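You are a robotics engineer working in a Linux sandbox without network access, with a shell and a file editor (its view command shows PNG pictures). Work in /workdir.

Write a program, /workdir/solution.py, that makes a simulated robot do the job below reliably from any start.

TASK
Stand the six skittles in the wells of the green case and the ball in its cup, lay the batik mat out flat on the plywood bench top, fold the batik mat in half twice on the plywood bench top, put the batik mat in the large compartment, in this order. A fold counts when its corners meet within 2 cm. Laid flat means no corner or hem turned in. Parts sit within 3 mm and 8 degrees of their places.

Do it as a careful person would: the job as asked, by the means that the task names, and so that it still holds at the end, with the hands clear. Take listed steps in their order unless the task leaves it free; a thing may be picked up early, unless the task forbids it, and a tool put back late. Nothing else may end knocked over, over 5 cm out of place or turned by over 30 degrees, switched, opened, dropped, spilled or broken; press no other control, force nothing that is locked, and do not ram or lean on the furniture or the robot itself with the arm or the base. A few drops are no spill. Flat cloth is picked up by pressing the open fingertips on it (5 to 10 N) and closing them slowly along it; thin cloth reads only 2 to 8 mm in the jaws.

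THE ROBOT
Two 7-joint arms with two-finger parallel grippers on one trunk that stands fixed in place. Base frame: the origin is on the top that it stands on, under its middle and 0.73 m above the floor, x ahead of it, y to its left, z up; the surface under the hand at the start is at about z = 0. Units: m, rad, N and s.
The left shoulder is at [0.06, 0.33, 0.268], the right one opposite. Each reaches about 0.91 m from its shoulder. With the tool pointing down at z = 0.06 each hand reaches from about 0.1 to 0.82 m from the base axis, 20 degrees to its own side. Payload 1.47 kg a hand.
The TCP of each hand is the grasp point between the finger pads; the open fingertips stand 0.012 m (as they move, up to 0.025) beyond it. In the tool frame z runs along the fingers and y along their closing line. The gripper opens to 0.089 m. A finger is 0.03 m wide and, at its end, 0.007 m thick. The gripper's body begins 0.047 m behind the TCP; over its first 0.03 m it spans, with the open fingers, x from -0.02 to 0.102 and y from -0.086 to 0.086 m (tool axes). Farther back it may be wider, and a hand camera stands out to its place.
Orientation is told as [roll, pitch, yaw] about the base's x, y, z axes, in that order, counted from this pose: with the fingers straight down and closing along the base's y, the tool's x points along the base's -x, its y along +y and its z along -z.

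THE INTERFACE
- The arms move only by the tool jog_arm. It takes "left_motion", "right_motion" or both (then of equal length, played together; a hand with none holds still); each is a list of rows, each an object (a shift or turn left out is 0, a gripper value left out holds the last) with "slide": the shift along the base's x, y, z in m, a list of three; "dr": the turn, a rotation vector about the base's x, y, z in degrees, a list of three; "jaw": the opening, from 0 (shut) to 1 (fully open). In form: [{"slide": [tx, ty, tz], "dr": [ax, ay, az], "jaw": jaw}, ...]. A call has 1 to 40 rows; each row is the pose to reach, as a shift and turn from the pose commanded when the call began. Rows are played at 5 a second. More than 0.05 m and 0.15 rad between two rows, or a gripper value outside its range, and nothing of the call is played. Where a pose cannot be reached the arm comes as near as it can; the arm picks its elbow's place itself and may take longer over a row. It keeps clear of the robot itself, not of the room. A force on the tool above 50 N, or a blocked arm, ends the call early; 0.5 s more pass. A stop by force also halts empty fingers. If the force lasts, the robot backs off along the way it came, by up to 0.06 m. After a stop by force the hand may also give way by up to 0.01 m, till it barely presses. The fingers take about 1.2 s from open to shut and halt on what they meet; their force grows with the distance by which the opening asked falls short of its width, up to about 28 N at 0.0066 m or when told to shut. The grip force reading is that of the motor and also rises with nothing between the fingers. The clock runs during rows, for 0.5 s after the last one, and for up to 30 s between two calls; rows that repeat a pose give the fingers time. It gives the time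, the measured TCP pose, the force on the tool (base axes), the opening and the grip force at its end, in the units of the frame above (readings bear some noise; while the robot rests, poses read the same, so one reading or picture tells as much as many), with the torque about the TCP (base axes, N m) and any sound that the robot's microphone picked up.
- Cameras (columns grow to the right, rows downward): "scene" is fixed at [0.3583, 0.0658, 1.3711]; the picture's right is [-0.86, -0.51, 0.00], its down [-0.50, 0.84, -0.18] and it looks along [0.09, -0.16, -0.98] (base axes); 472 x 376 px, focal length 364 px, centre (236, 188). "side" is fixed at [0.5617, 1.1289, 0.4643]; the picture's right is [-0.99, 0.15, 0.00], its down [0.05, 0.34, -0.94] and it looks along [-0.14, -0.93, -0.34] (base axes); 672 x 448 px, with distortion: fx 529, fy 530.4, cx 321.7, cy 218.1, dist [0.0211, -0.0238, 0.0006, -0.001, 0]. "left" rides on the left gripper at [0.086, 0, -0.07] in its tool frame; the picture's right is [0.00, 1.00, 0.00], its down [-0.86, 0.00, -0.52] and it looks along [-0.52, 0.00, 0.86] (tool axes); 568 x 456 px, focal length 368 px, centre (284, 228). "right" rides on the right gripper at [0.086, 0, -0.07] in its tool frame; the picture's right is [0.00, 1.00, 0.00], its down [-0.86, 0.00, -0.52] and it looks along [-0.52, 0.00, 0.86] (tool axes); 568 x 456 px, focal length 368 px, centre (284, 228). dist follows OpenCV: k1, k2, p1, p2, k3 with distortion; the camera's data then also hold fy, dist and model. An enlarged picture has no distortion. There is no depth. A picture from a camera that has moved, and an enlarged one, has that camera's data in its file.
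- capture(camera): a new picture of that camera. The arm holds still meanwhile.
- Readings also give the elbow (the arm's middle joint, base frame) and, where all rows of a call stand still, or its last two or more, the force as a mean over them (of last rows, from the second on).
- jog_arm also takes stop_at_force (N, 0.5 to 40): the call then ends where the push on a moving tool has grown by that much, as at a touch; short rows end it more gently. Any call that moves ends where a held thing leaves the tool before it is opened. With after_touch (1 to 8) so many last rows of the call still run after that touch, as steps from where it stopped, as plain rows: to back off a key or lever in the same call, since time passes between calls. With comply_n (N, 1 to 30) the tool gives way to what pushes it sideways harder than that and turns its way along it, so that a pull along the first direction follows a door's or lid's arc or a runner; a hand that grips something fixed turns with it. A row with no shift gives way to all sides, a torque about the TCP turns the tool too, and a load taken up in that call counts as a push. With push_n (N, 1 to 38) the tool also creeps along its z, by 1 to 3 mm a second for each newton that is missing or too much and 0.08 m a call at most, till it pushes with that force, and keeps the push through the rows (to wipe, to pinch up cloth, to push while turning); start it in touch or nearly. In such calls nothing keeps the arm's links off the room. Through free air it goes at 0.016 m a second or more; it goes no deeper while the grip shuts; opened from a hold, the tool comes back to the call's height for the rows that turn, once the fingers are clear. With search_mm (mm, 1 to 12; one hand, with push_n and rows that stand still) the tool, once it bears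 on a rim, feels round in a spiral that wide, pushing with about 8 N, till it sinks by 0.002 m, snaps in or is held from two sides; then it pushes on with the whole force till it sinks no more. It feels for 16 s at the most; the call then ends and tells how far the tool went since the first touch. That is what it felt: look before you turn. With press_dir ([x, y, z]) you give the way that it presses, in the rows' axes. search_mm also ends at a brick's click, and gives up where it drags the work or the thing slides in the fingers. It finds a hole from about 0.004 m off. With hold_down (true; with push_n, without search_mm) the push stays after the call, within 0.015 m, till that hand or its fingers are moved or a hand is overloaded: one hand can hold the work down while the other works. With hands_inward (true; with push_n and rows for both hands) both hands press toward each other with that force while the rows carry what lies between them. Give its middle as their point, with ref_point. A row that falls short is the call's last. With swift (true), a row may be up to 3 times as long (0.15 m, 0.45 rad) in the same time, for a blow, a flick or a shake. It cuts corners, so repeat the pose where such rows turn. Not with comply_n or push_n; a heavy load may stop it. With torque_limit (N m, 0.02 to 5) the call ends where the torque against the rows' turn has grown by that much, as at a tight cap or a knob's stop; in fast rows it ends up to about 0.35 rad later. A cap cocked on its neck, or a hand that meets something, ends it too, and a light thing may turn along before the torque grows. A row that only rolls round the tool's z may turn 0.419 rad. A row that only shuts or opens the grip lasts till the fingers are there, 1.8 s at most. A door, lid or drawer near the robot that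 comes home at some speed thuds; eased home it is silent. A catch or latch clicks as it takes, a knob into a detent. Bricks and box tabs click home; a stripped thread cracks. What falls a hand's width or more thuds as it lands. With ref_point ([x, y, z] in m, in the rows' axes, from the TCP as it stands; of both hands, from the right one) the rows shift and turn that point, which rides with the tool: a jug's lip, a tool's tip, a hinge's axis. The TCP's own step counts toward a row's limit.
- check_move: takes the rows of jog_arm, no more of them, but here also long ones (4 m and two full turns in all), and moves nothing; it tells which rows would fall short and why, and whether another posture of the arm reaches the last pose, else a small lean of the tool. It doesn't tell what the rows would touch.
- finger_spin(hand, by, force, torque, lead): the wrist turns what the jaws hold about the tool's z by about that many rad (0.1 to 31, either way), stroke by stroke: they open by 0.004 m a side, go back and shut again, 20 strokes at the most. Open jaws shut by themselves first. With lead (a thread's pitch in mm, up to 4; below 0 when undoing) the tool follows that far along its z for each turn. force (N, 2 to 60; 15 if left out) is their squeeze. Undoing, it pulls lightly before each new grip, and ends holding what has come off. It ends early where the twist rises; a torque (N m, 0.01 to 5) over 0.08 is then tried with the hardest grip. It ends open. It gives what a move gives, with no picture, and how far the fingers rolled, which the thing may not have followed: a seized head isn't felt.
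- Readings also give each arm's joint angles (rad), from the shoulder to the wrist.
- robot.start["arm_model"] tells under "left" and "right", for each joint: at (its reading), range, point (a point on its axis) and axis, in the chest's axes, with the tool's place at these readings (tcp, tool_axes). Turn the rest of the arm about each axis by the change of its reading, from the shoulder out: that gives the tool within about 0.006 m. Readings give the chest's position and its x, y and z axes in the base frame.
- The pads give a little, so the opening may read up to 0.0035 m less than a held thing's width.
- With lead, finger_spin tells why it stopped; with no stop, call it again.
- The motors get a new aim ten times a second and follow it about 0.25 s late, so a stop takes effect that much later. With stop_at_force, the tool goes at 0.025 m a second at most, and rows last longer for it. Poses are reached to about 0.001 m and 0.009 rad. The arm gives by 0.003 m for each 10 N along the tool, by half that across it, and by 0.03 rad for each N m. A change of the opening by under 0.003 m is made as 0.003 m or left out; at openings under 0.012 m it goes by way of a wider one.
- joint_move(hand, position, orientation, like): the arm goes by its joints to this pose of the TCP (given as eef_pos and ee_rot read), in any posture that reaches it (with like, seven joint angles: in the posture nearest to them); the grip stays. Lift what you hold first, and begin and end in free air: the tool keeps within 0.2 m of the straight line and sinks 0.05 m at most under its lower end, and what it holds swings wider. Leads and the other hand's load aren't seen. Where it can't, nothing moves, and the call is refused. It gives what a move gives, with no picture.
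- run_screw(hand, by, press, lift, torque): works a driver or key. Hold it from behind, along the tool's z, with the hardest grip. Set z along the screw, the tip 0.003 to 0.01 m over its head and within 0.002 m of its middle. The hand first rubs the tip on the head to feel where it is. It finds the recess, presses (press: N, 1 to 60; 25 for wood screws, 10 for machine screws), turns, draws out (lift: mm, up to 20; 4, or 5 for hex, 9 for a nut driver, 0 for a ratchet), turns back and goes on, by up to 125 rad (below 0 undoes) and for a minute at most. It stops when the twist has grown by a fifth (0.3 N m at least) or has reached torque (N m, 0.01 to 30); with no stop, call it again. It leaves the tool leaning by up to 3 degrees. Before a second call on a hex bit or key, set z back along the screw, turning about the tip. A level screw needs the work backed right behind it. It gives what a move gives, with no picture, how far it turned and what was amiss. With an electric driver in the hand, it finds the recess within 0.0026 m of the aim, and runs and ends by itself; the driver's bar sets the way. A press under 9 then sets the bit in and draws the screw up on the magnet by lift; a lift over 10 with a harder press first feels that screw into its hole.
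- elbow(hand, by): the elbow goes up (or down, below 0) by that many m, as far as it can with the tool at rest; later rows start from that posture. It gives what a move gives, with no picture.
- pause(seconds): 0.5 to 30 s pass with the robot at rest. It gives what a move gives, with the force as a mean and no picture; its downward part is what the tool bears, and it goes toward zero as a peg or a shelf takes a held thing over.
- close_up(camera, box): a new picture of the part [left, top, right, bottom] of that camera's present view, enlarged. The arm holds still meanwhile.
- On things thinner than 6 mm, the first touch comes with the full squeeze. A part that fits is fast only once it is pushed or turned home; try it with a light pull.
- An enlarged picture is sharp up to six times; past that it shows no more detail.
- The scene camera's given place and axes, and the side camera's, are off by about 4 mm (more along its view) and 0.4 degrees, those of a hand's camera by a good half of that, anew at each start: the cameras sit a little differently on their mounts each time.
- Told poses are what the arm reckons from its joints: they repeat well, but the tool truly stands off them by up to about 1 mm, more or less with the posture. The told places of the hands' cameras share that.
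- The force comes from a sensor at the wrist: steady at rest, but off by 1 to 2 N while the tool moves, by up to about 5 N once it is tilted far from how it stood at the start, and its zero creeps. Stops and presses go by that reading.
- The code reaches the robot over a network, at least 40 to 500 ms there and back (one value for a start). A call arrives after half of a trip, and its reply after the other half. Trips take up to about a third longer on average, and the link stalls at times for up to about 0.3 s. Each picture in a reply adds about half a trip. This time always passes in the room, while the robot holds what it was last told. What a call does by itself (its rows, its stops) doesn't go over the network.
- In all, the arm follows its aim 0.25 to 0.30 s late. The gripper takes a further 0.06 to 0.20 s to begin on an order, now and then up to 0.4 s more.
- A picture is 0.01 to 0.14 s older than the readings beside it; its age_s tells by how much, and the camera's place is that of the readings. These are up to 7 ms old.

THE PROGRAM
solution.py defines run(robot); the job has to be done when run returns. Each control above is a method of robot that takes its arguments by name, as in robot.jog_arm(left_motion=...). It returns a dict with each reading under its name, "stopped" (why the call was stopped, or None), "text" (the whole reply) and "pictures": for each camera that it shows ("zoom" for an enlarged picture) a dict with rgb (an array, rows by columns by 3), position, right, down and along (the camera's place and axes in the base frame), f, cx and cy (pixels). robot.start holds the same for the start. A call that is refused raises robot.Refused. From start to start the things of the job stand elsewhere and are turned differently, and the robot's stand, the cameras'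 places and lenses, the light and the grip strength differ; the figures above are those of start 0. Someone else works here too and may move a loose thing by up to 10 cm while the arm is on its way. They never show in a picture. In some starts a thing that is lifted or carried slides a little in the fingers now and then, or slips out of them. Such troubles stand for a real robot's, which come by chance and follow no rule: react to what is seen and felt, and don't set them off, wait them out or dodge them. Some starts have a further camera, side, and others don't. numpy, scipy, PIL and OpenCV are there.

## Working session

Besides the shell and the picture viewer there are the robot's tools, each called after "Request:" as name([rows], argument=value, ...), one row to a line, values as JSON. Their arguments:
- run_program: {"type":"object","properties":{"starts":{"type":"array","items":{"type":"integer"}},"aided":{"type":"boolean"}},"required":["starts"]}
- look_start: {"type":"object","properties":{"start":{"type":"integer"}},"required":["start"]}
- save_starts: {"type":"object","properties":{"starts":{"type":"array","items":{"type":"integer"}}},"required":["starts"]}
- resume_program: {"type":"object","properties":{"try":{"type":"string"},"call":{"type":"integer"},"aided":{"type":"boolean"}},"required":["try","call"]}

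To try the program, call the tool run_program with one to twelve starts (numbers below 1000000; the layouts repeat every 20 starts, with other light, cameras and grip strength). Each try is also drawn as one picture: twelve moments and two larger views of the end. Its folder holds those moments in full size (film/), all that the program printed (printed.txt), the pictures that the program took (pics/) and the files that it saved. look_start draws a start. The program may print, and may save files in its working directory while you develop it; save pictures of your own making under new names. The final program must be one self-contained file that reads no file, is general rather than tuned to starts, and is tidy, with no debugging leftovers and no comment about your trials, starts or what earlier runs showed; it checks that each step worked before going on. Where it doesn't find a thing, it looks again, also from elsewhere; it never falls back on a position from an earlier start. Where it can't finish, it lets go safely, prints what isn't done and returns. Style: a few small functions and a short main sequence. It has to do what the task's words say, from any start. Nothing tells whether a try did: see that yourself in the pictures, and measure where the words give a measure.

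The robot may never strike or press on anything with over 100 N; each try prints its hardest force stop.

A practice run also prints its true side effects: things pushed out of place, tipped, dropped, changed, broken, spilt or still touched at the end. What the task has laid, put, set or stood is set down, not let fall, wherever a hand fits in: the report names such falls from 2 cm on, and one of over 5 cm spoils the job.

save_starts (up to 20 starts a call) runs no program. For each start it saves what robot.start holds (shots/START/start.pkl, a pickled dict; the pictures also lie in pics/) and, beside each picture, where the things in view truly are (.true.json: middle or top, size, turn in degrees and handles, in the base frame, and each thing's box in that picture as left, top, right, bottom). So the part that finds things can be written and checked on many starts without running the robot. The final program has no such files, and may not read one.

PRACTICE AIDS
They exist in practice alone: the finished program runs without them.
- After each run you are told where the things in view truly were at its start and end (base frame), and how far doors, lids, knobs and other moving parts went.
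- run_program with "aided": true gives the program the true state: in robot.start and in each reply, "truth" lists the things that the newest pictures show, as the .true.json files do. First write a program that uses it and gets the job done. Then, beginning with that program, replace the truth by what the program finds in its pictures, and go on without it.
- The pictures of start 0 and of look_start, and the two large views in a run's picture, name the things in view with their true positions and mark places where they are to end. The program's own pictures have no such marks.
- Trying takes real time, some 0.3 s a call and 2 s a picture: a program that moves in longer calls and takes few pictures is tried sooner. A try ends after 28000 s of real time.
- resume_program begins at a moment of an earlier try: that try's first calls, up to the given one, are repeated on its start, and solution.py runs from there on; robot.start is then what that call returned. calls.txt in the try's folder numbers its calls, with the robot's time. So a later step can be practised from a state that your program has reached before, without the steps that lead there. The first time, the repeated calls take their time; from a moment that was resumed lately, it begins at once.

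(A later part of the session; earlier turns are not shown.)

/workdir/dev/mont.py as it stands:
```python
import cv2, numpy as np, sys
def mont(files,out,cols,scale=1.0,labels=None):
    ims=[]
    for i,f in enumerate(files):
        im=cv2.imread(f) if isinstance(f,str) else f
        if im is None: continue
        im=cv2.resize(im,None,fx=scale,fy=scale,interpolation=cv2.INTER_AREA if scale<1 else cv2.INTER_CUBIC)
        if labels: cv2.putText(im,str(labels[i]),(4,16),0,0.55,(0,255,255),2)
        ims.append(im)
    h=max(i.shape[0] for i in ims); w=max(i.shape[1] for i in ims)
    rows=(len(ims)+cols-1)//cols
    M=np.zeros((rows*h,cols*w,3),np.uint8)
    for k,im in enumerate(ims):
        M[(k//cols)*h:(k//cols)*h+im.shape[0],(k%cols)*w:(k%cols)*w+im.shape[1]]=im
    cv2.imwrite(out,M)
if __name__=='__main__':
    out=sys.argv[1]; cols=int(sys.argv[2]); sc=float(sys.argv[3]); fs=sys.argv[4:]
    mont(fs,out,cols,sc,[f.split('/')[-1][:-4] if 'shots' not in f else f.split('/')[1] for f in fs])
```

Request:
run_program(starts=[1,2,3], aided=true)

```text
start 1: the program crashed; ended at 36 s after 13 calls; force stops 0; side effects: game mat is still touched; picture: runs/008_start1/film.png
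truly, at the start (base frame, m): green game case middle [0.67, 0.118, 0.012], turned -121.0 degrees; red ball middle [0.659, 0.002, 0.02], turned -121.0 degrees; wooden skittle middle [0.721, 0.193, 0.041], turned -121.0 degrees; wooden skittle middle [0.69, 0.132, 0.041], turned -121.0 degrees; wooden skittle middle [0.651, 0.076, 0.041], turned -121.0 degrees; wooden skittle middle [0.795, 0.142, 0.041], turned -121.0 degrees; wooden skittle middle [0.756, 0.086, 0.041], turned -121.0 degrees; wooden skittle middle [0.725, 0.025, 0.041], turned -121.0 degrees; batik mat middle [0.402, 0.193, 0.02], its own corners [[0.424, 0.097, 0.001], [0.299, 0.166, 0.007], [0.273, 0.288, 0.001], [0.489, 0.212, 0.003]], 28% lying open; plywood bench top top [0.546, -0.058, 0.0], turned -180.0 degrees; large compartment top [0.712, 0.093, 0.004], turned -121.0 degrees
truly, at the end (base frame, m): green game case middle [0.67, 0.118, 0.012], turned -121.0 degrees; red ball middle [0.659, 0.002, 0.02], turned -121.0 degrees; wooden skittle middle [0.721, 0.193, 0.041], turned -121.0 degrees; wooden skittle middle [0.69, 0.132, 0.041], turned -121.0 degrees; wooden skittle middle [0.651, 0.076, 0.041], turned -121.0 degrees; wooden skittle middle [0.795, 0.142, 0.041], turned -121.0 degrees; wooden skittle middle [0.756, 0.086, 0.041], turned -121.0 degrees; wooden skittle middle [0.725, 0.025, 0.041], turned -121.0 degrees; batik mat middle [0.359, 0.129, 0.022], its own corners [[0.32, -0.005, 0.003], [0.326, 0.059, 0.039], [0.31, 0.304, 0.065], [0.298, 0.013, 0.009]], 28% lying open; plywood bench top top [0.546, -0.058, 0.0], turned -180.0 degrees; large compartment top [0.712, 0.093, 0.004], turned -121.0 degrees
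2]
#2 t7.7 joint L [0.345 0.236 0.28 ] r[  0  20 162] F[0.2, -0.1, -0.2] o88.7 q[ 0.3 -0.9  0.   2.7  0.   1.  -0. ]
#3 pic {'camera': 'left'}
   heap area 0.0331 [([0.272, 0.289], -22, 96, 1.0)]
   MAT  [[0.424, 0.097, 0.001], [0.299, 0.166, 0.007], [0.273, 0.288, 0.001], [0.489, 0.212, 0.003]] open 0.28 top 0.066 {}
#4 t9.8 joint L [0.342 0.283 0.109] r[  0   0 123] F[0.1, -0.3, 0.1] o88.7 q[ 0.2 -0.4 -0.   2.8 -0.   0.8 -0.8]
#5 t11.3 jog_a L [0.341 0.282 0.027] r[  0   0 123] F[0.1, 0.0, 0.3] o61.9 q[ 0.2 -0.1 -0.   2.9 -0.   0.4 -0.8]
#6 t12.7 jog_a L [0.342 0.282 0.022] r[  0   0 123] F[-1.9, 0.7, 8.1] o62.5 q[ 0.2 -0.1 -0.   2.9 -0.   0.3 -0.8]
#7 t21.6 jog_a L [0.344 0.281 0.026] r[ -1   0 123] F[0.3, 1.3, 8.0] o2.9 q[ 0.2 -0.1 -0.   2.9 -0.   0.3 -0.8]
   site [0.32 0.05] -10.0 margin 0.05491552220331486
#8 t23.3 jog_a L [0.342 0.282 0.158] r[  0   0 123] F[-0.1, -0.4, -0.4] o2.9 q[ 0.2 -0.6 -0.   2.8 -0.   0.9 -0.8]
#9 t30.9 jog_a L [0.36  0.286 0.1  ] r[  0   0 171] F[0.3, -0.1, 0.0] o2.9 q[-0.1 -0.4  0.2  2.8  0.1  0.7 -0.1]
#10 t32.4 joint R [ 0.272 -0.098  0.2  ] r[   0   20 -133] F[-0.3, -0.4, 0.5] o88.7 q[ 0.1 -1.   0.7  2.8  0.8  0.9 -0.6]
#11 pic {'camera': 'right'}
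   tail area 0.0063 []
   MAT  [[0.32, -0.005, 0.003], [0.326, 0.059, 0.039], [0.31, 0.304, 0.065], [0.298, 0.013, 0.009]] open 0.28 top 0.101 {}
#12 pic {'camera': 'side'}
#13 t35.4 joint R [ 0.247 -0.046  0.235] r[ -14   22 -126] F[0.0, -0.2, 0.0] o88.7 q[ 0.4 -0.8  0.4  2.7  0.7  0.9 -0.6] the right forearm leant on something, up to 130 N stopped (right hand): the arm was blocked (forearm on something outside); the commanded pose is now the measured one
Traceback (most recent call last):
  File "solution.py", line 559, in run
    take_corner(rig, free, corner)
    ~~~~~~~~~~~^^^^^^^^^^^^^^^^^^^
  File "solution.py", line 479, in take_corner
    if pinch(rig, {hand: (place, axes)}):
       ~~~~~^^^^^^^^^^^^^^^^^^^^^^^^^^^^
  File "solution.py", line 462, in pinch
    rig.swing(hand, (at(place, 0.11), axes), [(at(place, 0.02), axes)])
    ~~~~~~~~~^^^^^^^^^^^^^^^^^^^^^^^^^^^^^^^^^^^^^^^^^^^^^^^^^^^^^^^^^^
  File "solution.py", line 190, in swing
    raise Trouble(f"the {hand} hand was held up on its way")
<run_path>.Trouble: the right hand was held up on its way

start 2: the program ran to its end; ended at 79 s after 36 calls; force stops 0; side effects: game mat is still touched; picture: runs/008_start2/film.png
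truly, at the start (base frame, m): green game case middle [0.739, 0.164, 0.012], turned 15.0 degrees; red ball middle [0.828, 0.239, 0.02], turned 15.0 degrees; wooden skittle middle [0.651, 0.146, 0.041], turned 15.0 degrees; wooden skittle middle [0.715, 0.168, 0.041], turned 15.0 degrees; wooden skittle middle [0.782, 0.181, 0.041], turned 15.0 degrees; wooden skittle middle [0.633, 0.235, 0.041], turned 15.0 degrees; wooden skittle middle [0.7, 0.247, 0.041], turned 15.0 degrees; wooden skittle middle [0.764, 0.269, 0.041], turned 15.0 degrees; batik mat middle [0.324, 0.147, 0.021], its own corners [[0.401, 0.094, 0.001], [0.233, 0.108, 0.004], [0.307, 0.098, 0.045], [0.437, 0.228, 0.001]], 24% lying open; plywood bench top top [0.546, -0.058, 0.0], turned -180.0 degrees; large compartment top [0.727, 0.211, 0.004], turned 15.0 degrees
truly, at the end (base frame, m): green game case middle [0.739, 0.164, 0.012], turned 15.0 degrees; red ball middle [0.828, 0.239, 0.02], turned 15.0 degrees; wooden skittle middle [0.651, 0.146, 0.041], turned 15.0 degrees; wooden skittle middle [0.715, 0.168, 0.041], turned 15.0 degrees; wooden skittle middle [0.782, 0.181, 0.041], turned 15.0 degrees; wooden skittle middle [0.633, 0.235, 0.041], turned 15.0 degrees; wooden skittle middle [0.7, 0.247, 0.041], turned 15.0 degrees; wooden skittle middle [0.764, 0.269, 0.041], turned 15.0 degrees; batik mat middle [0.398, -0.095, 0.027], its own corners [[0.501, 0.078, 0.002], [0.432, -0.301, 0.075], [0.438, -0.262, 0.067], [0.231, 0.082, 0.064]], 45% lying open; plywood bench top top [0.546, -0.058, 0.0], turned -180.0 degrees; large compartment top [0.727, 0.211, 0.004], turned 15.0 degrees; yellow order tray middle [0.181, -0.078, -0.182], turned -180.0 degrees; yellow knob middle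 [0.251, 0.05, -0.293], turned -180.0 degrees; kettle lid middle [0.316, 0.047, -0.29], turned -180.0 degrees; blue knob middle [0.191, 0.05, -0.293], turned -180.0 degrees; toy kettle middle [0.315, -0.038, -0.283], turned -165.0 degrees
 0 163] F[-0.1, 0.0, 0.0] o49.5 q[ 0.4 -0.4 -0.1  2.7 -0.1  0.8  0. ]
#20 t44.2 joint L [0.4   0.4   0.419] r[  0  29 180] F[0.2, -0.1, 0.3] o49.5 q[-0.3 -0.8 -0.   2.3  0.1  1.1 -0.3]
   site [ 0.35 -0.05] 5.0 margin 0.06
#21 t45.6 jog_a R [ 0.38  -0.062  0.157] r[   0    0 -110] F[-0.1, -0.2, 0.4] o2.6 q[ 2.5  0.3 -1.8  2.3  0.4  0.9 -0.8]
#22 t52.9 jog_a R [ 0.371 -0.289  0.1  ] r[   0    0 -172] F[-0.2, 0.3, 0.0] o2.6 q[ 2.2  0.7 -2.   2.7  0.8  0.9 -0.6]
#23 t55.6 joint L [0.311 0.097 0.2  ] r[  0  20 137] F[0.1, 0.1, -0.1] o49.5 q[ 0.7 -0.7  0.   2.8  0.   0.6 -0. ]
#24 pic {'camera': 'left'}
   tail area 0.0138 [([0.278, -0.012], -18, 85, 1.0), ([0.35, -0.105], 94, 95, 0.67)]
   MAT  [[0.278, -0.012, 0.001], [0.366, -0.289, 0.1], [0.352, -0.285, 0.055], [0.341, 0.054, 0.001]] open 0.3 top 0.1 {}
#25 pic {'camera': 'side'}
#26 t57.6 joint L [0.345 0.034 0.11 ] r[ 0  0 95] F[-0.1, 0.0, 0.2] o49.5 q[ 0.8 -0.   0.   2.4  0.   0.7 -0.7]
#27 t59.1 jog_a L [0.344 0.035 0.026] r[ 0  0 95] F[-0.1, 0.0, 0.1] o61.7 q[ 0.8  0.2  0.   2.5 -0.   0.5 -0.7]
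#28 t60.3 jog_a L [0.346 0.034 0.022] r[ 0  0 95] F[0.5, 1.4, 6.2] o62.4 q[ 0.8  0.2  0.   2.5 -0.   0.4 -0.7]
#29 t69.5 jog_a L [0.346 0.034 0.027] r[ 0  0 95] F[1.2, 0.1, 7.0] o7.3 q[ 0.8  0.2  0.   2.5 -0.   0.5 -0.7]
   site [ 0.4  -0.08] 25.0 margin 0.05883830413222313
#30 t71.1 jog_a L [0.344 0.035 0.196] r[ 0  0 95] F[0.1, -0.3, -0.2] o2.0 q[ 0.8 -0.2  0.   2.3  0.   1.  -0.7] R [ 0.371 -0.289  0.2  ] r[   0    0 -173] F[0.0, -0.1, -0.4] o2.6 q[ 2.3  0.8 -2.3  2.6  0.6  1.3 -0.6]
#31 t74.1 jog_a L [0.494 0.188 0.322] r[  1   1 153] F[5.5, -12.3, -0.2] o2.0 q[ 0.5 -0.1 -0.2  1.9 -0.   1.3 -0.2] R [ 0.668 -0.175  0.319] r[  -1    1 -102] F[-5.2, 12.0, -0.4] o2.6 q[ 0.7  0.7 -0.9  0.9  0.6  1.7 -1.3]
#32 pic {'camera': 'side'}
   MAT diag hang [[0.511, 0.074, 0.042], [0.666, -0.18, 0.316], [0.645, -0.163, 0.298], [0.461, 0.192, 0.307]] open 0.21 top 0.316 {}
#33 t75.5 joint R [ 0.666 -0.168  0.319] r[  -1    2 -102] F[-3.5, 7.6, 0.1] o2.6 q[ 0.5  0.7 -0.5  0.9  0.3  1.6 -1.2]
#34 t78.7 jog_a L [0.262 0.08  0.084] r[  0   1 153] F[7.3, -15.2, -0.1] o2.0 q[ 0.7 -0.2  0.2  2.8  0.1  0.6  0.4] R [ 0.434 -0.295  0.08 ] r[   0    0 -103] F[-7.4, 15.1, 0.1] o3.3 q[ 0.7 -0.  -0.6  2.6 -0.   0.6 -1.2]
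#35 pic {'camera': 'side'}
#36 pic {'camera': 'scene', 'box': [180, 119, 371, 270]}
   MAT diag laid [[0.501, 0.078, 0.002], [0.432, -0.301, 0.075], [0.438, -0.262, 0.067], [0.231, 0.082, 0.064]] open 0.45 top 0.077 {}

start 3: the program ran to its end; ended at 74 s after 36 calls; force stops 0; side effects: game mat is still touched; picture: runs/008_start3/film.png
truly, at the start (base frame, m): green game case middle [0.736, 0.163, 0.012], turned 98.0 degrees; red ball middle [0.673, 0.261, 0.02], turned 98.0 degrees; wooden skittle middle [0.743, 0.073, 0.041], turned 98.0 degrees; wooden skittle middle [0.729, 0.14, 0.041], turned 98.0 degrees; wooden skittle middle [0.725, 0.208, 0.041], turned 98.0 degrees; wooden skittle middle [0.653, 0.067, 0.041], turned 98.0 degrees; wooden skittle middle [0.649, 0.135, 0.041], turned 98.0 degrees; wooden skittle middle [0.635, 0.201, 0.041], turned 98.0 degrees; batik mat middle [0.325, 0.119, 0.024], its own corners [[0.391, 0.056, 0.001], [0.235, 0.086, 0.001], [0.296, 0.063, 0.032], [0.433, 0.178, 0.001]], 22% lying open; plywood bench top top [0.546, -0.058, 0.0], turned -180.0 degrees; large compartment top [0.688, 0.157, 0.004], turned 98.0 degrees
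truly, at the end (base frame, m): green game case middle [0.736, 0.163, 0.012], turned 98.0 degrees; red ball middle [0.673, 0.261, 0.02], turned 98.0 degrees; wooden skittle middle [0.743, 0.073, 0.041], turned 98.0 degrees; wooden skittle middle [0.729, 0.14, 0.041], turned 98.0 degrees; wooden skittle middle [0.725, 0.208, 0.041], turned 98.0 degrees; wooden skittle middle [0.653, 0.067, 0.041], turned 98.0 degrees; wooden skittle middle [0.649, 0.135, 0.041], turned 98.0 degrees; wooden skittle middle [0.635, 0.201, 0.041], turned 98.0 degrees; batik mat middle [0.374, -0.069, 0.026], its own corners [[0.439, -0.317, 0.077], [0.408, 0.076, 0.001], [0.208, 0.098, 0.018], [0.561, -0.076, 0.002]], 43% lying open; plywood bench top top [0.546, -0.058, 0.0], turned -180.0 degrees; large compartment top [0.688, 0.157, 0.004], turned 98.0 degrees; yellow knob middle [0.251, 0.05, -0.293], turned -180.0 degrees; blue knob middle [0.191, 0.05, -0.293], turned -180.0 degrees; kettle lid middle [0.316, 0.047, -0.29], turned -180.0 degrees; green knob middle [0.131, 0.05, -0.293], turned -180.0 degrees; kettle tray middle [0.226, 0.002, -0.298], turned -180.0 degrees
#19 t42.2 jog_a L [0.36  0.238 0.12 ] r[  1   0 163] F[0.0, 0.0, 0.3] o49.7 q[ 0.7 -0.4 -0.5  2.7 -0.2  0.8  0.2]
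#20 t44.1 joint L [0.4  0.4  0.42] r[  0  29 180] F[0.1, 0.0, -0.3] o49.7 q[-0.3 -0.8 -0.   2.3  0.1  1.1 -0.3]
   site [ 0.35 -0.05] 5.0 margin 0.06
#21 t45.5 jog_a R [ 0.396 -0.096  0.156] r[   0    0 -105] F[0.0, 0.3, -0.2] o2.4 q[ 2.5  0.3 -1.9  2.4  0.4  0.9 -1. ]
#22 t52.8 jog_a R [ 0.37  -0.289  0.101] r[   0    0 -172] F[-0.1, 0.7, 0.2] o2.4 q[ 2.2  0.7 -2.   2.7  0.8  0.9 -0.6]
#23 t54.7 joint L [0.31  0.097 0.199] r[  0  20 137] F[0.2, 0.1, -0.3] o49.7 q[ 0.7 -0.7  0.   2.8  0.   0.6 -0. ]
#24 pic {'camera': 'left'}
   tail area 0.0192 [([0.438, 0.097], -146, 95, 1.0)]
   MAT  [[0.345, -0.292, 0.097], [0.374, 0.004, 0.001], [0.439, 0.101, 0.001], [0.322, -0.095, 0.021]] open 0.3 top 0.103 {}
#25 pic {'camera': 'side'}
#26 t56.7 joint L [0.384 0.085 0.109] r[ 0  0 95] F[0.1, -0.2, -0.2] o49.7 q[ 0.7 -0.  -0.   2.4  0.   0.7 -0.8]
#27 t58.1 jog_a L [0.385 0.084 0.027] r[ 0  0 95] F[0.0, -0.2, -0.1] o61.7 q[ 0.7  0.2 -0.   2.5  0.   0.5 -0.8]
#28 t59.3 jog_a L [0.386 0.084 0.022] r[ 0  0 95] F[-1.2, 1.7, 8.9] o62.4 q[ 0.6  0.2 -0.   2.5  0.   0.4 -0.8]
#29 t64.1 jog_a L [0.386 0.083 0.026] r[ 0  0 95] F[-0.5, 0.1, 7.5] o2.9 q[ 0.6  0.2  0.   2.5  0.   0.5 -0.8]
   site [ 0.39 -0.08] 29.999999999999996 margin 0.06
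#30 t65.8 jog_a L [0.385 0.085 0.197] r[ 0  0 95] F[0.1, -0.4, -0.2] o2.9 q[ 0.6 -0.2  0.   2.3  0.   1.  -0.8] R [ 0.37  -0.289  0.199] r[   0    0 -173] F[-0.1, 0.1, -0.1] o2.4 q[ 2.2  0.8 -2.3  2.6  0.6  1.3 -0.6]
#31 t68.8 jog_a L [0.458 0.201 0.32 ] r[  0   0 158] F[0.3, -0.4, -0.1] o2.9 q[ 0.4 -0.2 -0.1  2.  -0.   1.4 -0.1] R [ 0.668 -0.16   0.32 ] r[  0   0 -98] F[-0.4, 0.5, 0.4] o2.4 q[ 0.7  0.8 -0.9  0.8  0.6  1.7 -1.4]
#32 pic {'camera': 'side'}
   MAT diag hang [[0.664, -0.186, 0.318], [0.503, 0.126, 0.123], [0.434, 0.227, 0.258], [0.614, -0.058, 0.084]] open 0.15 top 0.323 {}
#33 t70.2 joint R [ 0.668 -0.16   0.32 ] r[  0   0 -99] F[-0.3, 0.3, -0.1] o2.4 q[ 0.5  0.7 -0.5  0.9  0.3  1.7 -1.3]
#34 t73.4 jog_a L [0.233 0.072 0.08 ] r[  0   0 158] F[0.3, -0.2, 0.0] o2.9 q[ 0.7 -0.3  0.3  2.8  0.1  0.6  0.5] R [ 0.443 -0.292  0.08 ] r[  0   0 -98] F[0.0, 0.7, 0.1] o2.4 q[ 0.7 -0.  -0.6  2.5 -0.   0.6 -1.3]
#35 pic {'camera': 'side'}
#36 pic {'camera': 'scene', 'box': [119, 114, 344, 293]}
   MAT diag laid [[0.439, -0.317, 0.077], [0.408, 0.076, 0.001], [0.208, 0.098, 0.018], [0.561, -0.076, 0.002]] open 0.43 top 0.082 {}
```

```bash
cd /workdir; cat runs/008_start2/printed.txt | cut -c1-260 | head -30; ls runs/008_start2/pics; python3 dev/mont.py dev/m1.png 3 0.9 $(ls runs/008_start2/pics/*.png | grep -v /000_)
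```

```text
#1 t3.4 joint R [ 0.4   -0.329  0.42 ] r[   0   29 -180] F[0.0, 0.4, 0.4] o88.8 q[-0.3 -0.9  0.2  2.3  0.3  1.2 -0.2]
#2 t7.8 joint L [0.306 0.19  0.28 ] r[  0  20 150] F[0.0, 0.0, 0.0] o88.8 q[ 0.5 -1.   0.   2.8  0.   1.1 -0. ]
#3 pic {'camera': 'left'}
   heap area 0.0283 [([0.342, 0.255], -77, 118, 0.33)]
   MAT  [[0.401, 0.094, 0.001], [0.233, 0.108, 0.004], [0.307, 0.098, 0.045], [0.437, 0.228, 0.001]] open 0.24 top 0.064 {}
#4 t9.8 joint L [0.416 0.212 0.11 ] r[   0    0 -146] F[-0.1, 0.1, -0.1] o88.8 q[ 0.3 -0.1  0.   2.6  0.   0.7  0.9]
#5 t11.3 jog_a L [0.416 0.212 0.026] r[   0    0 -147] F[-0.1, 0.0, 0.1] o62.0 q[ 0.3  0.1  0.   2.6 -0.   0.4  0.9]
#6 t12.5 jog_a L [0.417 0.211 0.022] r[   0    0 -147] F[-1.8, 0.6, 7.8] o62.7 q[ 0.3  0.1  0.   2.6 -0.   0.4  0.9]
#7 t16.5 jog_a L [0.418 0.211 0.027] r[   0    0 -147] F[-1.3, 1.0, 6.7] o7.6 q[ 0.3  0.1  0.   2.6 -0.   0.4  0.9]
   site [0.38 0.  ] 5.0 margin 0.06
#8 t17.9 jog_a L [0.417 0.211 0.157] r[   0    0 -147] F[0.1, 0.1, -0.3] o2.6 q[ 0.3 -0.2  0.   2.5  0.   0.9  0.9]
#9 t25.8 jog_a L [0.359 0.239 0.099] r[  0   0 163] F[-0.1, -0.2, 0.0] o2.6 q[ 0.4 -0.3 -0.1  2.8 -0.1  0.7  0. ]
#10 t27.1 joint R [ 0.357 -0.141  0.2  ] r[   0   20 -148] F[0.6, -0.3, 0.3] o88.8 q[ 0.1 -0.7  0.5  2.8  0.5  0.7 -0.4]
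#11 pic {'camera': 'right'}
   tail area 0.0236 [([0.325, -0.057], 56, 92, 1.0), ([0.373, -0.081], 70, 88, 1.0), ([0.243, 0.058], -10, 72, 0.5)]
   MAT  [[0.369, 0.055, 0.016], [0.373, -0.08, 0.003], [0.325, -0.056, 0.001], [0.384, 0.233, 0.07]] open 0.36 top 0.095 {}
#12 pic {'camera': 'side'}
#13 t30.6 joint R [ 0.38 -0.06  0.11] r[   0    0 -110] F[-0.6, 0.2, 0.1] o88.8 q[ 2.2  0.3 -1.5  2.4  0.4  0.8 -0.8]
#14 t32.0 jog_a R [ 0.381 -0.061  0.026] r[   0    0 -110] F[0.3, 0.1, 0.1] o62.0 q[ 1.8  0.5 -1.   2.4  0.7  0.6 -1. ]
#15 t33.2 jog_a R [ 0.381 -0.06   0.022] r[   0    0 -110] F[-1.4, -1.3, 8.7] o62.7 q[ 1.7  0.5 -1.   2.4  0.7  0.6 -1. ]
#16 t38.0 jog_a R [ 0.381 -0.06   0.027] r[   0    0 -110] F[-1.2, 0.3, 7.3] o2.6 q[ 1.8  0.4 -1.   2.4  0.7  0.6 -1. ]
#17 t39.1 jog_a L [0.359 0.239 0.036] r[  0   0 163] F[0.0, 0.2, 2.7] o2.6 q[ 0.4 -0.1 -0.1  2.8 -0.   0.4  0. ]
#18 t40.7 jog_a L [0.358 0.239 0.035] r[  0   0 163] F[0.1, 0.1, 0.0] o49.5 q[ 0.4 -0.1 -0.1  2.8 -0.   0.4  0. ]
#19 t41.9 jog_a L [0.358 0.24  0.12 ] r[  0   0 163] F[-0.1, 0.0, 0.0] o49.5 q[ 0.4 -0.4 -0.1  2.7 -0.1  0.8  0. ]
#20 t44.2 joint L [0.4   0.4   0.419] r[  0  29 180] F[0.2, -0.1, 0.3] o49.5 q[-0.3 -0.8 -0.   2.3  0.1  1.1 -0.3]
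   site [ 0.35 -0.05] 5.0 margin 0.06
#21 t45.6 jog_a R [ 0.38  -0.062  0.157] r[   0    0 -110] F[-0.1, -0.2, 0.4] o2.6 q[ 2.5  0.3 -1.8  2.3  0.4  0.9 -0.8]
#22 t52.9 jog_a R [ 0.371 -0.289  0.1  ] r[   0    0 -172] F[-0.2, 0.3, 0.0] o2.6 q[ 2.2  0.7 -2.   2.7  0.8  0.9 -0.6]
#23 t55.6 joint L [0.311 0.097 0.2  ] r[  0  20 137] F[0.1, 0.1, -0.1] o49.5 q[ 0.7 -0.7  0.   2.8  0.   0.6 -0. ]
#24 pic {'camera': 'left'}
000_left.json
000_left.png
000_right.json
000_right.png
000_scene.json
000_scene.png
000_side.json
000_side.png
004_left.json
004_left.png
014_right.json
014_right.png
015_side.json
015_side.png
031_left.json
031_left.png
032_side.json
032_side.png
041_side.json
041_side.png
045_side.json
045_side.png
046_zoom.json
046_zoom.png
```

View /workdir/dev/m1.png

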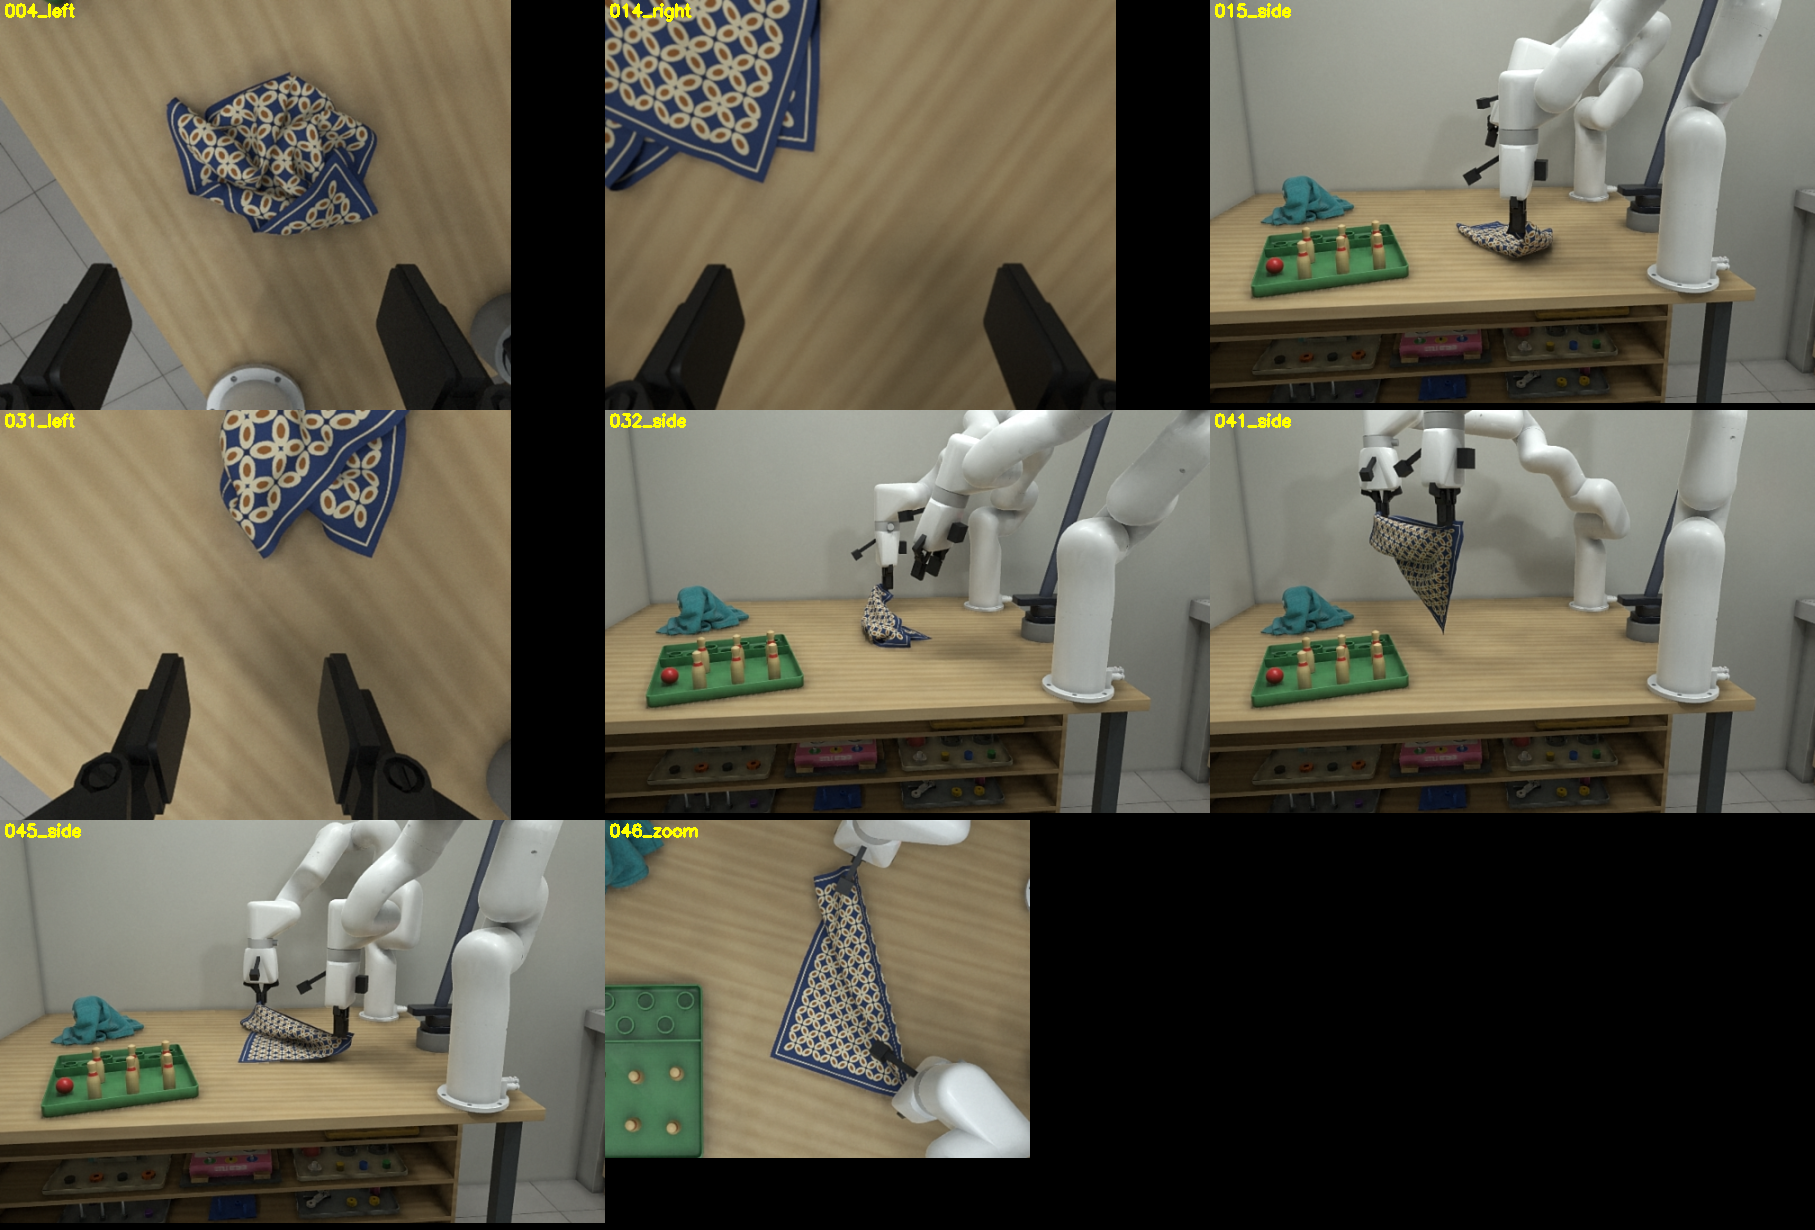

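View /workdir/runs/008_start1/film.png

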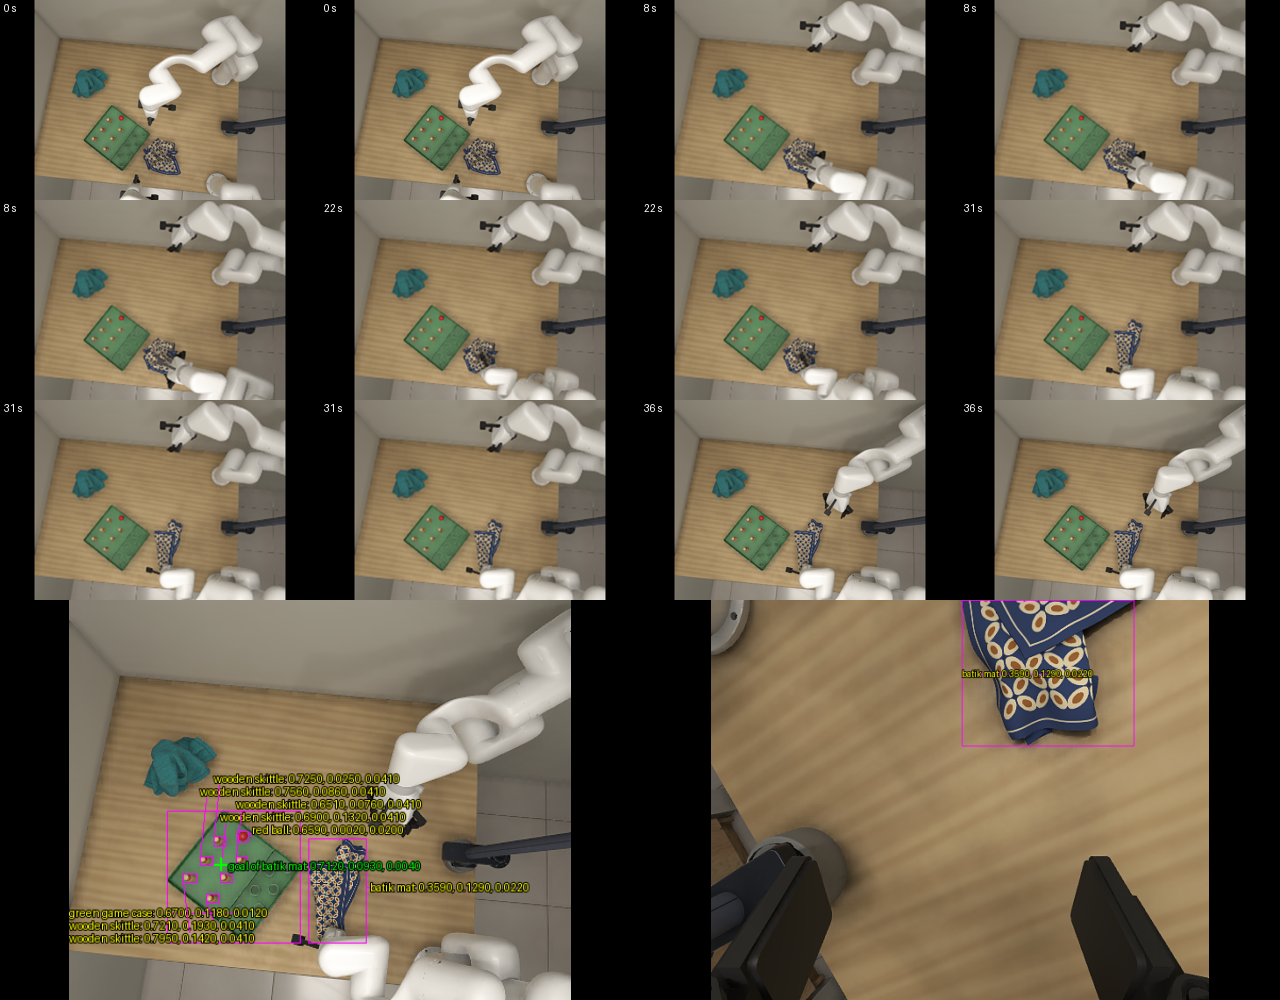

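```bash
cd /workdir; for r in runs/008_*; do echo $r; ls -l --time-style=full-iso $r $r/pics | awk '{print $7, $9}' | sed -n '1,40p' | tr '\n' ';' | cut -c1-900; echo; done; python3 dev/mont.py dev/m1.png 3 0.9 $(ls runs/008_start3/pics/*.png | grep -v /000_); cat runs/008_start3/printed.txt | cut -c1-220 | head -22
```

```text
runs/008_start1
 ; ;00:00:00.000000000 calls.txt;18:57:03.155203202 film;00:00:00.000000000 film.png;18:56:40.056641592 pics;18:56:48.531202585 printed.txt;18:54:36.680527987 solution.py; ; ; ;00:00:00.000000000 000_left.json;00:00:00.000000000 000_left.png;00:00:00.000000000 000_right.json;00:00:00.000000000 000_right.png;00:00:00.000000000 000_scene.json;00:00:00.000000000 000_scene.png;00:00:00.000000000 000_side.json;00:00:00.000000000 000_side.png;00:00:00.000000000 004_left.json;00:00:00.000000000 004_left.png;00:00:00.000000000 014_right.json;00:00:00.000000000 014_right.png;00:00:00.000000000 015_side.json;00:00:00.000000000 015_side.png;

runs/008_start2
 ; ;00:00:00.000000000 calls.txt;19:00:23.599211657 film;00:00:00.000000000 film.png;19:00:07.764669927 pics;19:00:07.771210989 printed.txt;18:54:38.712353550 solution.py; ; ; ;00:00:00.000000000 000_left.json;00:00:00.000000000 000_left.png;00:00:00.000000000 000_right.json;00:00:00.000000000 000_right.png;00:00:00.000000000 000_scene.json;00:00:00.000000000 000_scene.png;00:00:00.000000000 000_side.json;00:00:00.000000000 000_side.png;00:00:00.000000000 004_left.json;00:00:00.000000000 004_left.png;00:00:00.000000000 014_right.json;00:00:00.000000000 014_right.png;00:00:00.000000000 015_side.json;00:00:00.000000000 015_side.png;00:00:00.000000000 031_left.json;00:00:00.000000000 031_left.png;00:00:00.000000000 032_side.json;00:00:00.000000000 032_side.png;00:00:00.000000000 041_side.json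;00:00:00.000000000 041_side.png;00:00:00.000000000 045_side.json;00:00:00.000000000 045_side.png;00

runs/008_start3
 ; ;00:00:00.000000000 calls.txt;18:59:36.463209669 film;00:00:00.000000000 film.png;18:59:23.363884539 pics;18:59:23.371209116 printed.txt;18:54:38.583835478 solution.py; ; ; ;00:00:00.000000000 000_left.json;00:00:00.000000000 000_left.png;00:00:00.000000000 000_right.json;00:00:00.000000000 000_right.png;00:00:00.000000000 000_scene.json;00:00:00.000000000 000_scene.png;00:00:00.000000000 000_side.json;00:00:00.000000000 000_side.png;00:00:00.000000000 004_left.json;00:00:00.000000000 004_left.png;00:00:00.000000000 014_right.json;00:00:00.000000000 014_right.png;00:00:00.000000000 015_side.json;00:00:00.000000000 015_side.png;00:00:00.000000000 031_left.json;00:00:00.000000000 031_left.png;00:00:00.000000000 032_side.json;00:00:00.000000000 032_side.png;00:00:00.000000000 041_side.json;00:00:00.000000000 041_side.png;00:00:00.000000000 045_side.json;00:00:00.000000000 045_side.png;00

#1 t3.5 joint R [ 0.399 -0.33   0.42 ] r[  0  29 180] F[-0.3, -0.4, 0.1] o88.8 q[-0.3 -0.9  0.2  2.3  0.2  1.2 -0.2]
#2 t7.5 joint L [0.279 0.163 0.28 ] r[  0  20 143] F[-0.1, 0.2, 0.1] o88.8 q[ 0.6 -1.1  0.   2.8  0.   1.1 -0. ]
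#3 pic {'camera': 'left'}
   heap area 0.0268 []
   MAT  [[0.391, 0.056, 0.001], [0.235, 0.086, 0.001], [0.296, 0.063, 0.032], [0.433, 0.178, 0.001]] open 0.22 top 0.066 {}
#4 t9.8 joint L [0.226 0.095 0.109] r[   0    0 -166] F[-0.2, -0.1, -0.1] o88.8 q[ 0.9 -0.4  0.   2.8  0.   0.7  1.2]
#5 t11.2 jog_a L [0.227 0.096 0.026] r[   0    0 -166] F[0.0, -0.6, -0.7] o61.9 q[ 0.9 -0.1  0.1  2.9  0.   0.4  1.2]
#6 t12.4 jog_a L [0.228 0.094 0.021] r[   0    0 -166] F[0.2, -0.6, 7.1] o62.9 q[ 0.9 -0.1  0.1  2.9  0.   0.3  1.2]
#7 t17.8 jog_a L [0.228 0.094 0.026] r[   0    0 -166] F[0.4, -1.2, 6.1] o3.6 q[ 0.9 -0.1  0.1  2.9  0.   0.4  1.2]
   site [0.38 0.  ] 5.0 margin 0.06
#8 t19.2 jog_a L [0.227 0.097 0.156] r[   0    0 -166] F[0.2, -0.2, -0.5] o3.1 q[ 0.9 -0.6  0.1  2.8  0.   0.9  1.2]
#9 t26.7 jog_a L [0.359 0.238 0.1  ] r[  0   0 163] F[-0.2, -0.4, -0.5] o3.1 q[ 0.7 -0.3 -0.4  2.8 -0.2  0.7  0.2]
#10 t28.1 joint R [ 0.357 -0.141  0.2  ] r[   0   20 -147] F[-0.1, 0.1, 0.2] o88.8 q[ 0.1 -0.7  0.5  2.8  0.5  0.7 -0.4]
#11 pic {'camera': 'right'}
   tail area 0.0176 [([0.39, -0.117], 76, 85, 1.0)]
   MAT  [[0.391, -0.119, 0.001], [0.363, 0.236, 0.088], [0.383, 0.182, 0.085], [0.425, -0.01, 0.002]] open 0.25 top 0.116 {}
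#12 pic {'camera': 'side'}
#13 t31.6 joint R [ 0.396 -0.096  0.11 ] r[   0    0 -105] F[-0.1, 0.2, -0.1] o88.8 q[ 2.2  0.3 -1.6  2.4  0.5  0.8 -1.1]
#14 t33.0 jog_a R [ 0.395 -0.096  0.025] r[   0    0 -105] F[0.3, 0.1, 0.1] o61.9 q[ 1.7  0.4 -1.   2.4  0.7  0.6 -1.2]
#15 t34.2 jog_a R [ 0.397 -0.095  0.022] r[   0    0 -104] F[-1.5, -1.2, 8.9] o62.9 q[ 1.7  0.4 -1.   2.4  0.7  0.6 -1.2]
#16 t38.6 jog_a R [ 0.397 -0.094  0.026] r[   0    0 -104] F[-0.8, 0.1, 9.3] o2.4 q[ 1.7  0.4 -1.   2.4  0.7  0.6 -1.2]
#17 t39.6 jog_a L [0.359 0.238 0.036] r[  0   0 163] F[-0.1, 0.1, 0.2] o3.1 q[ 0.8 -0.1 -0.5  2.8 -0.1  0.4  0.1]
```

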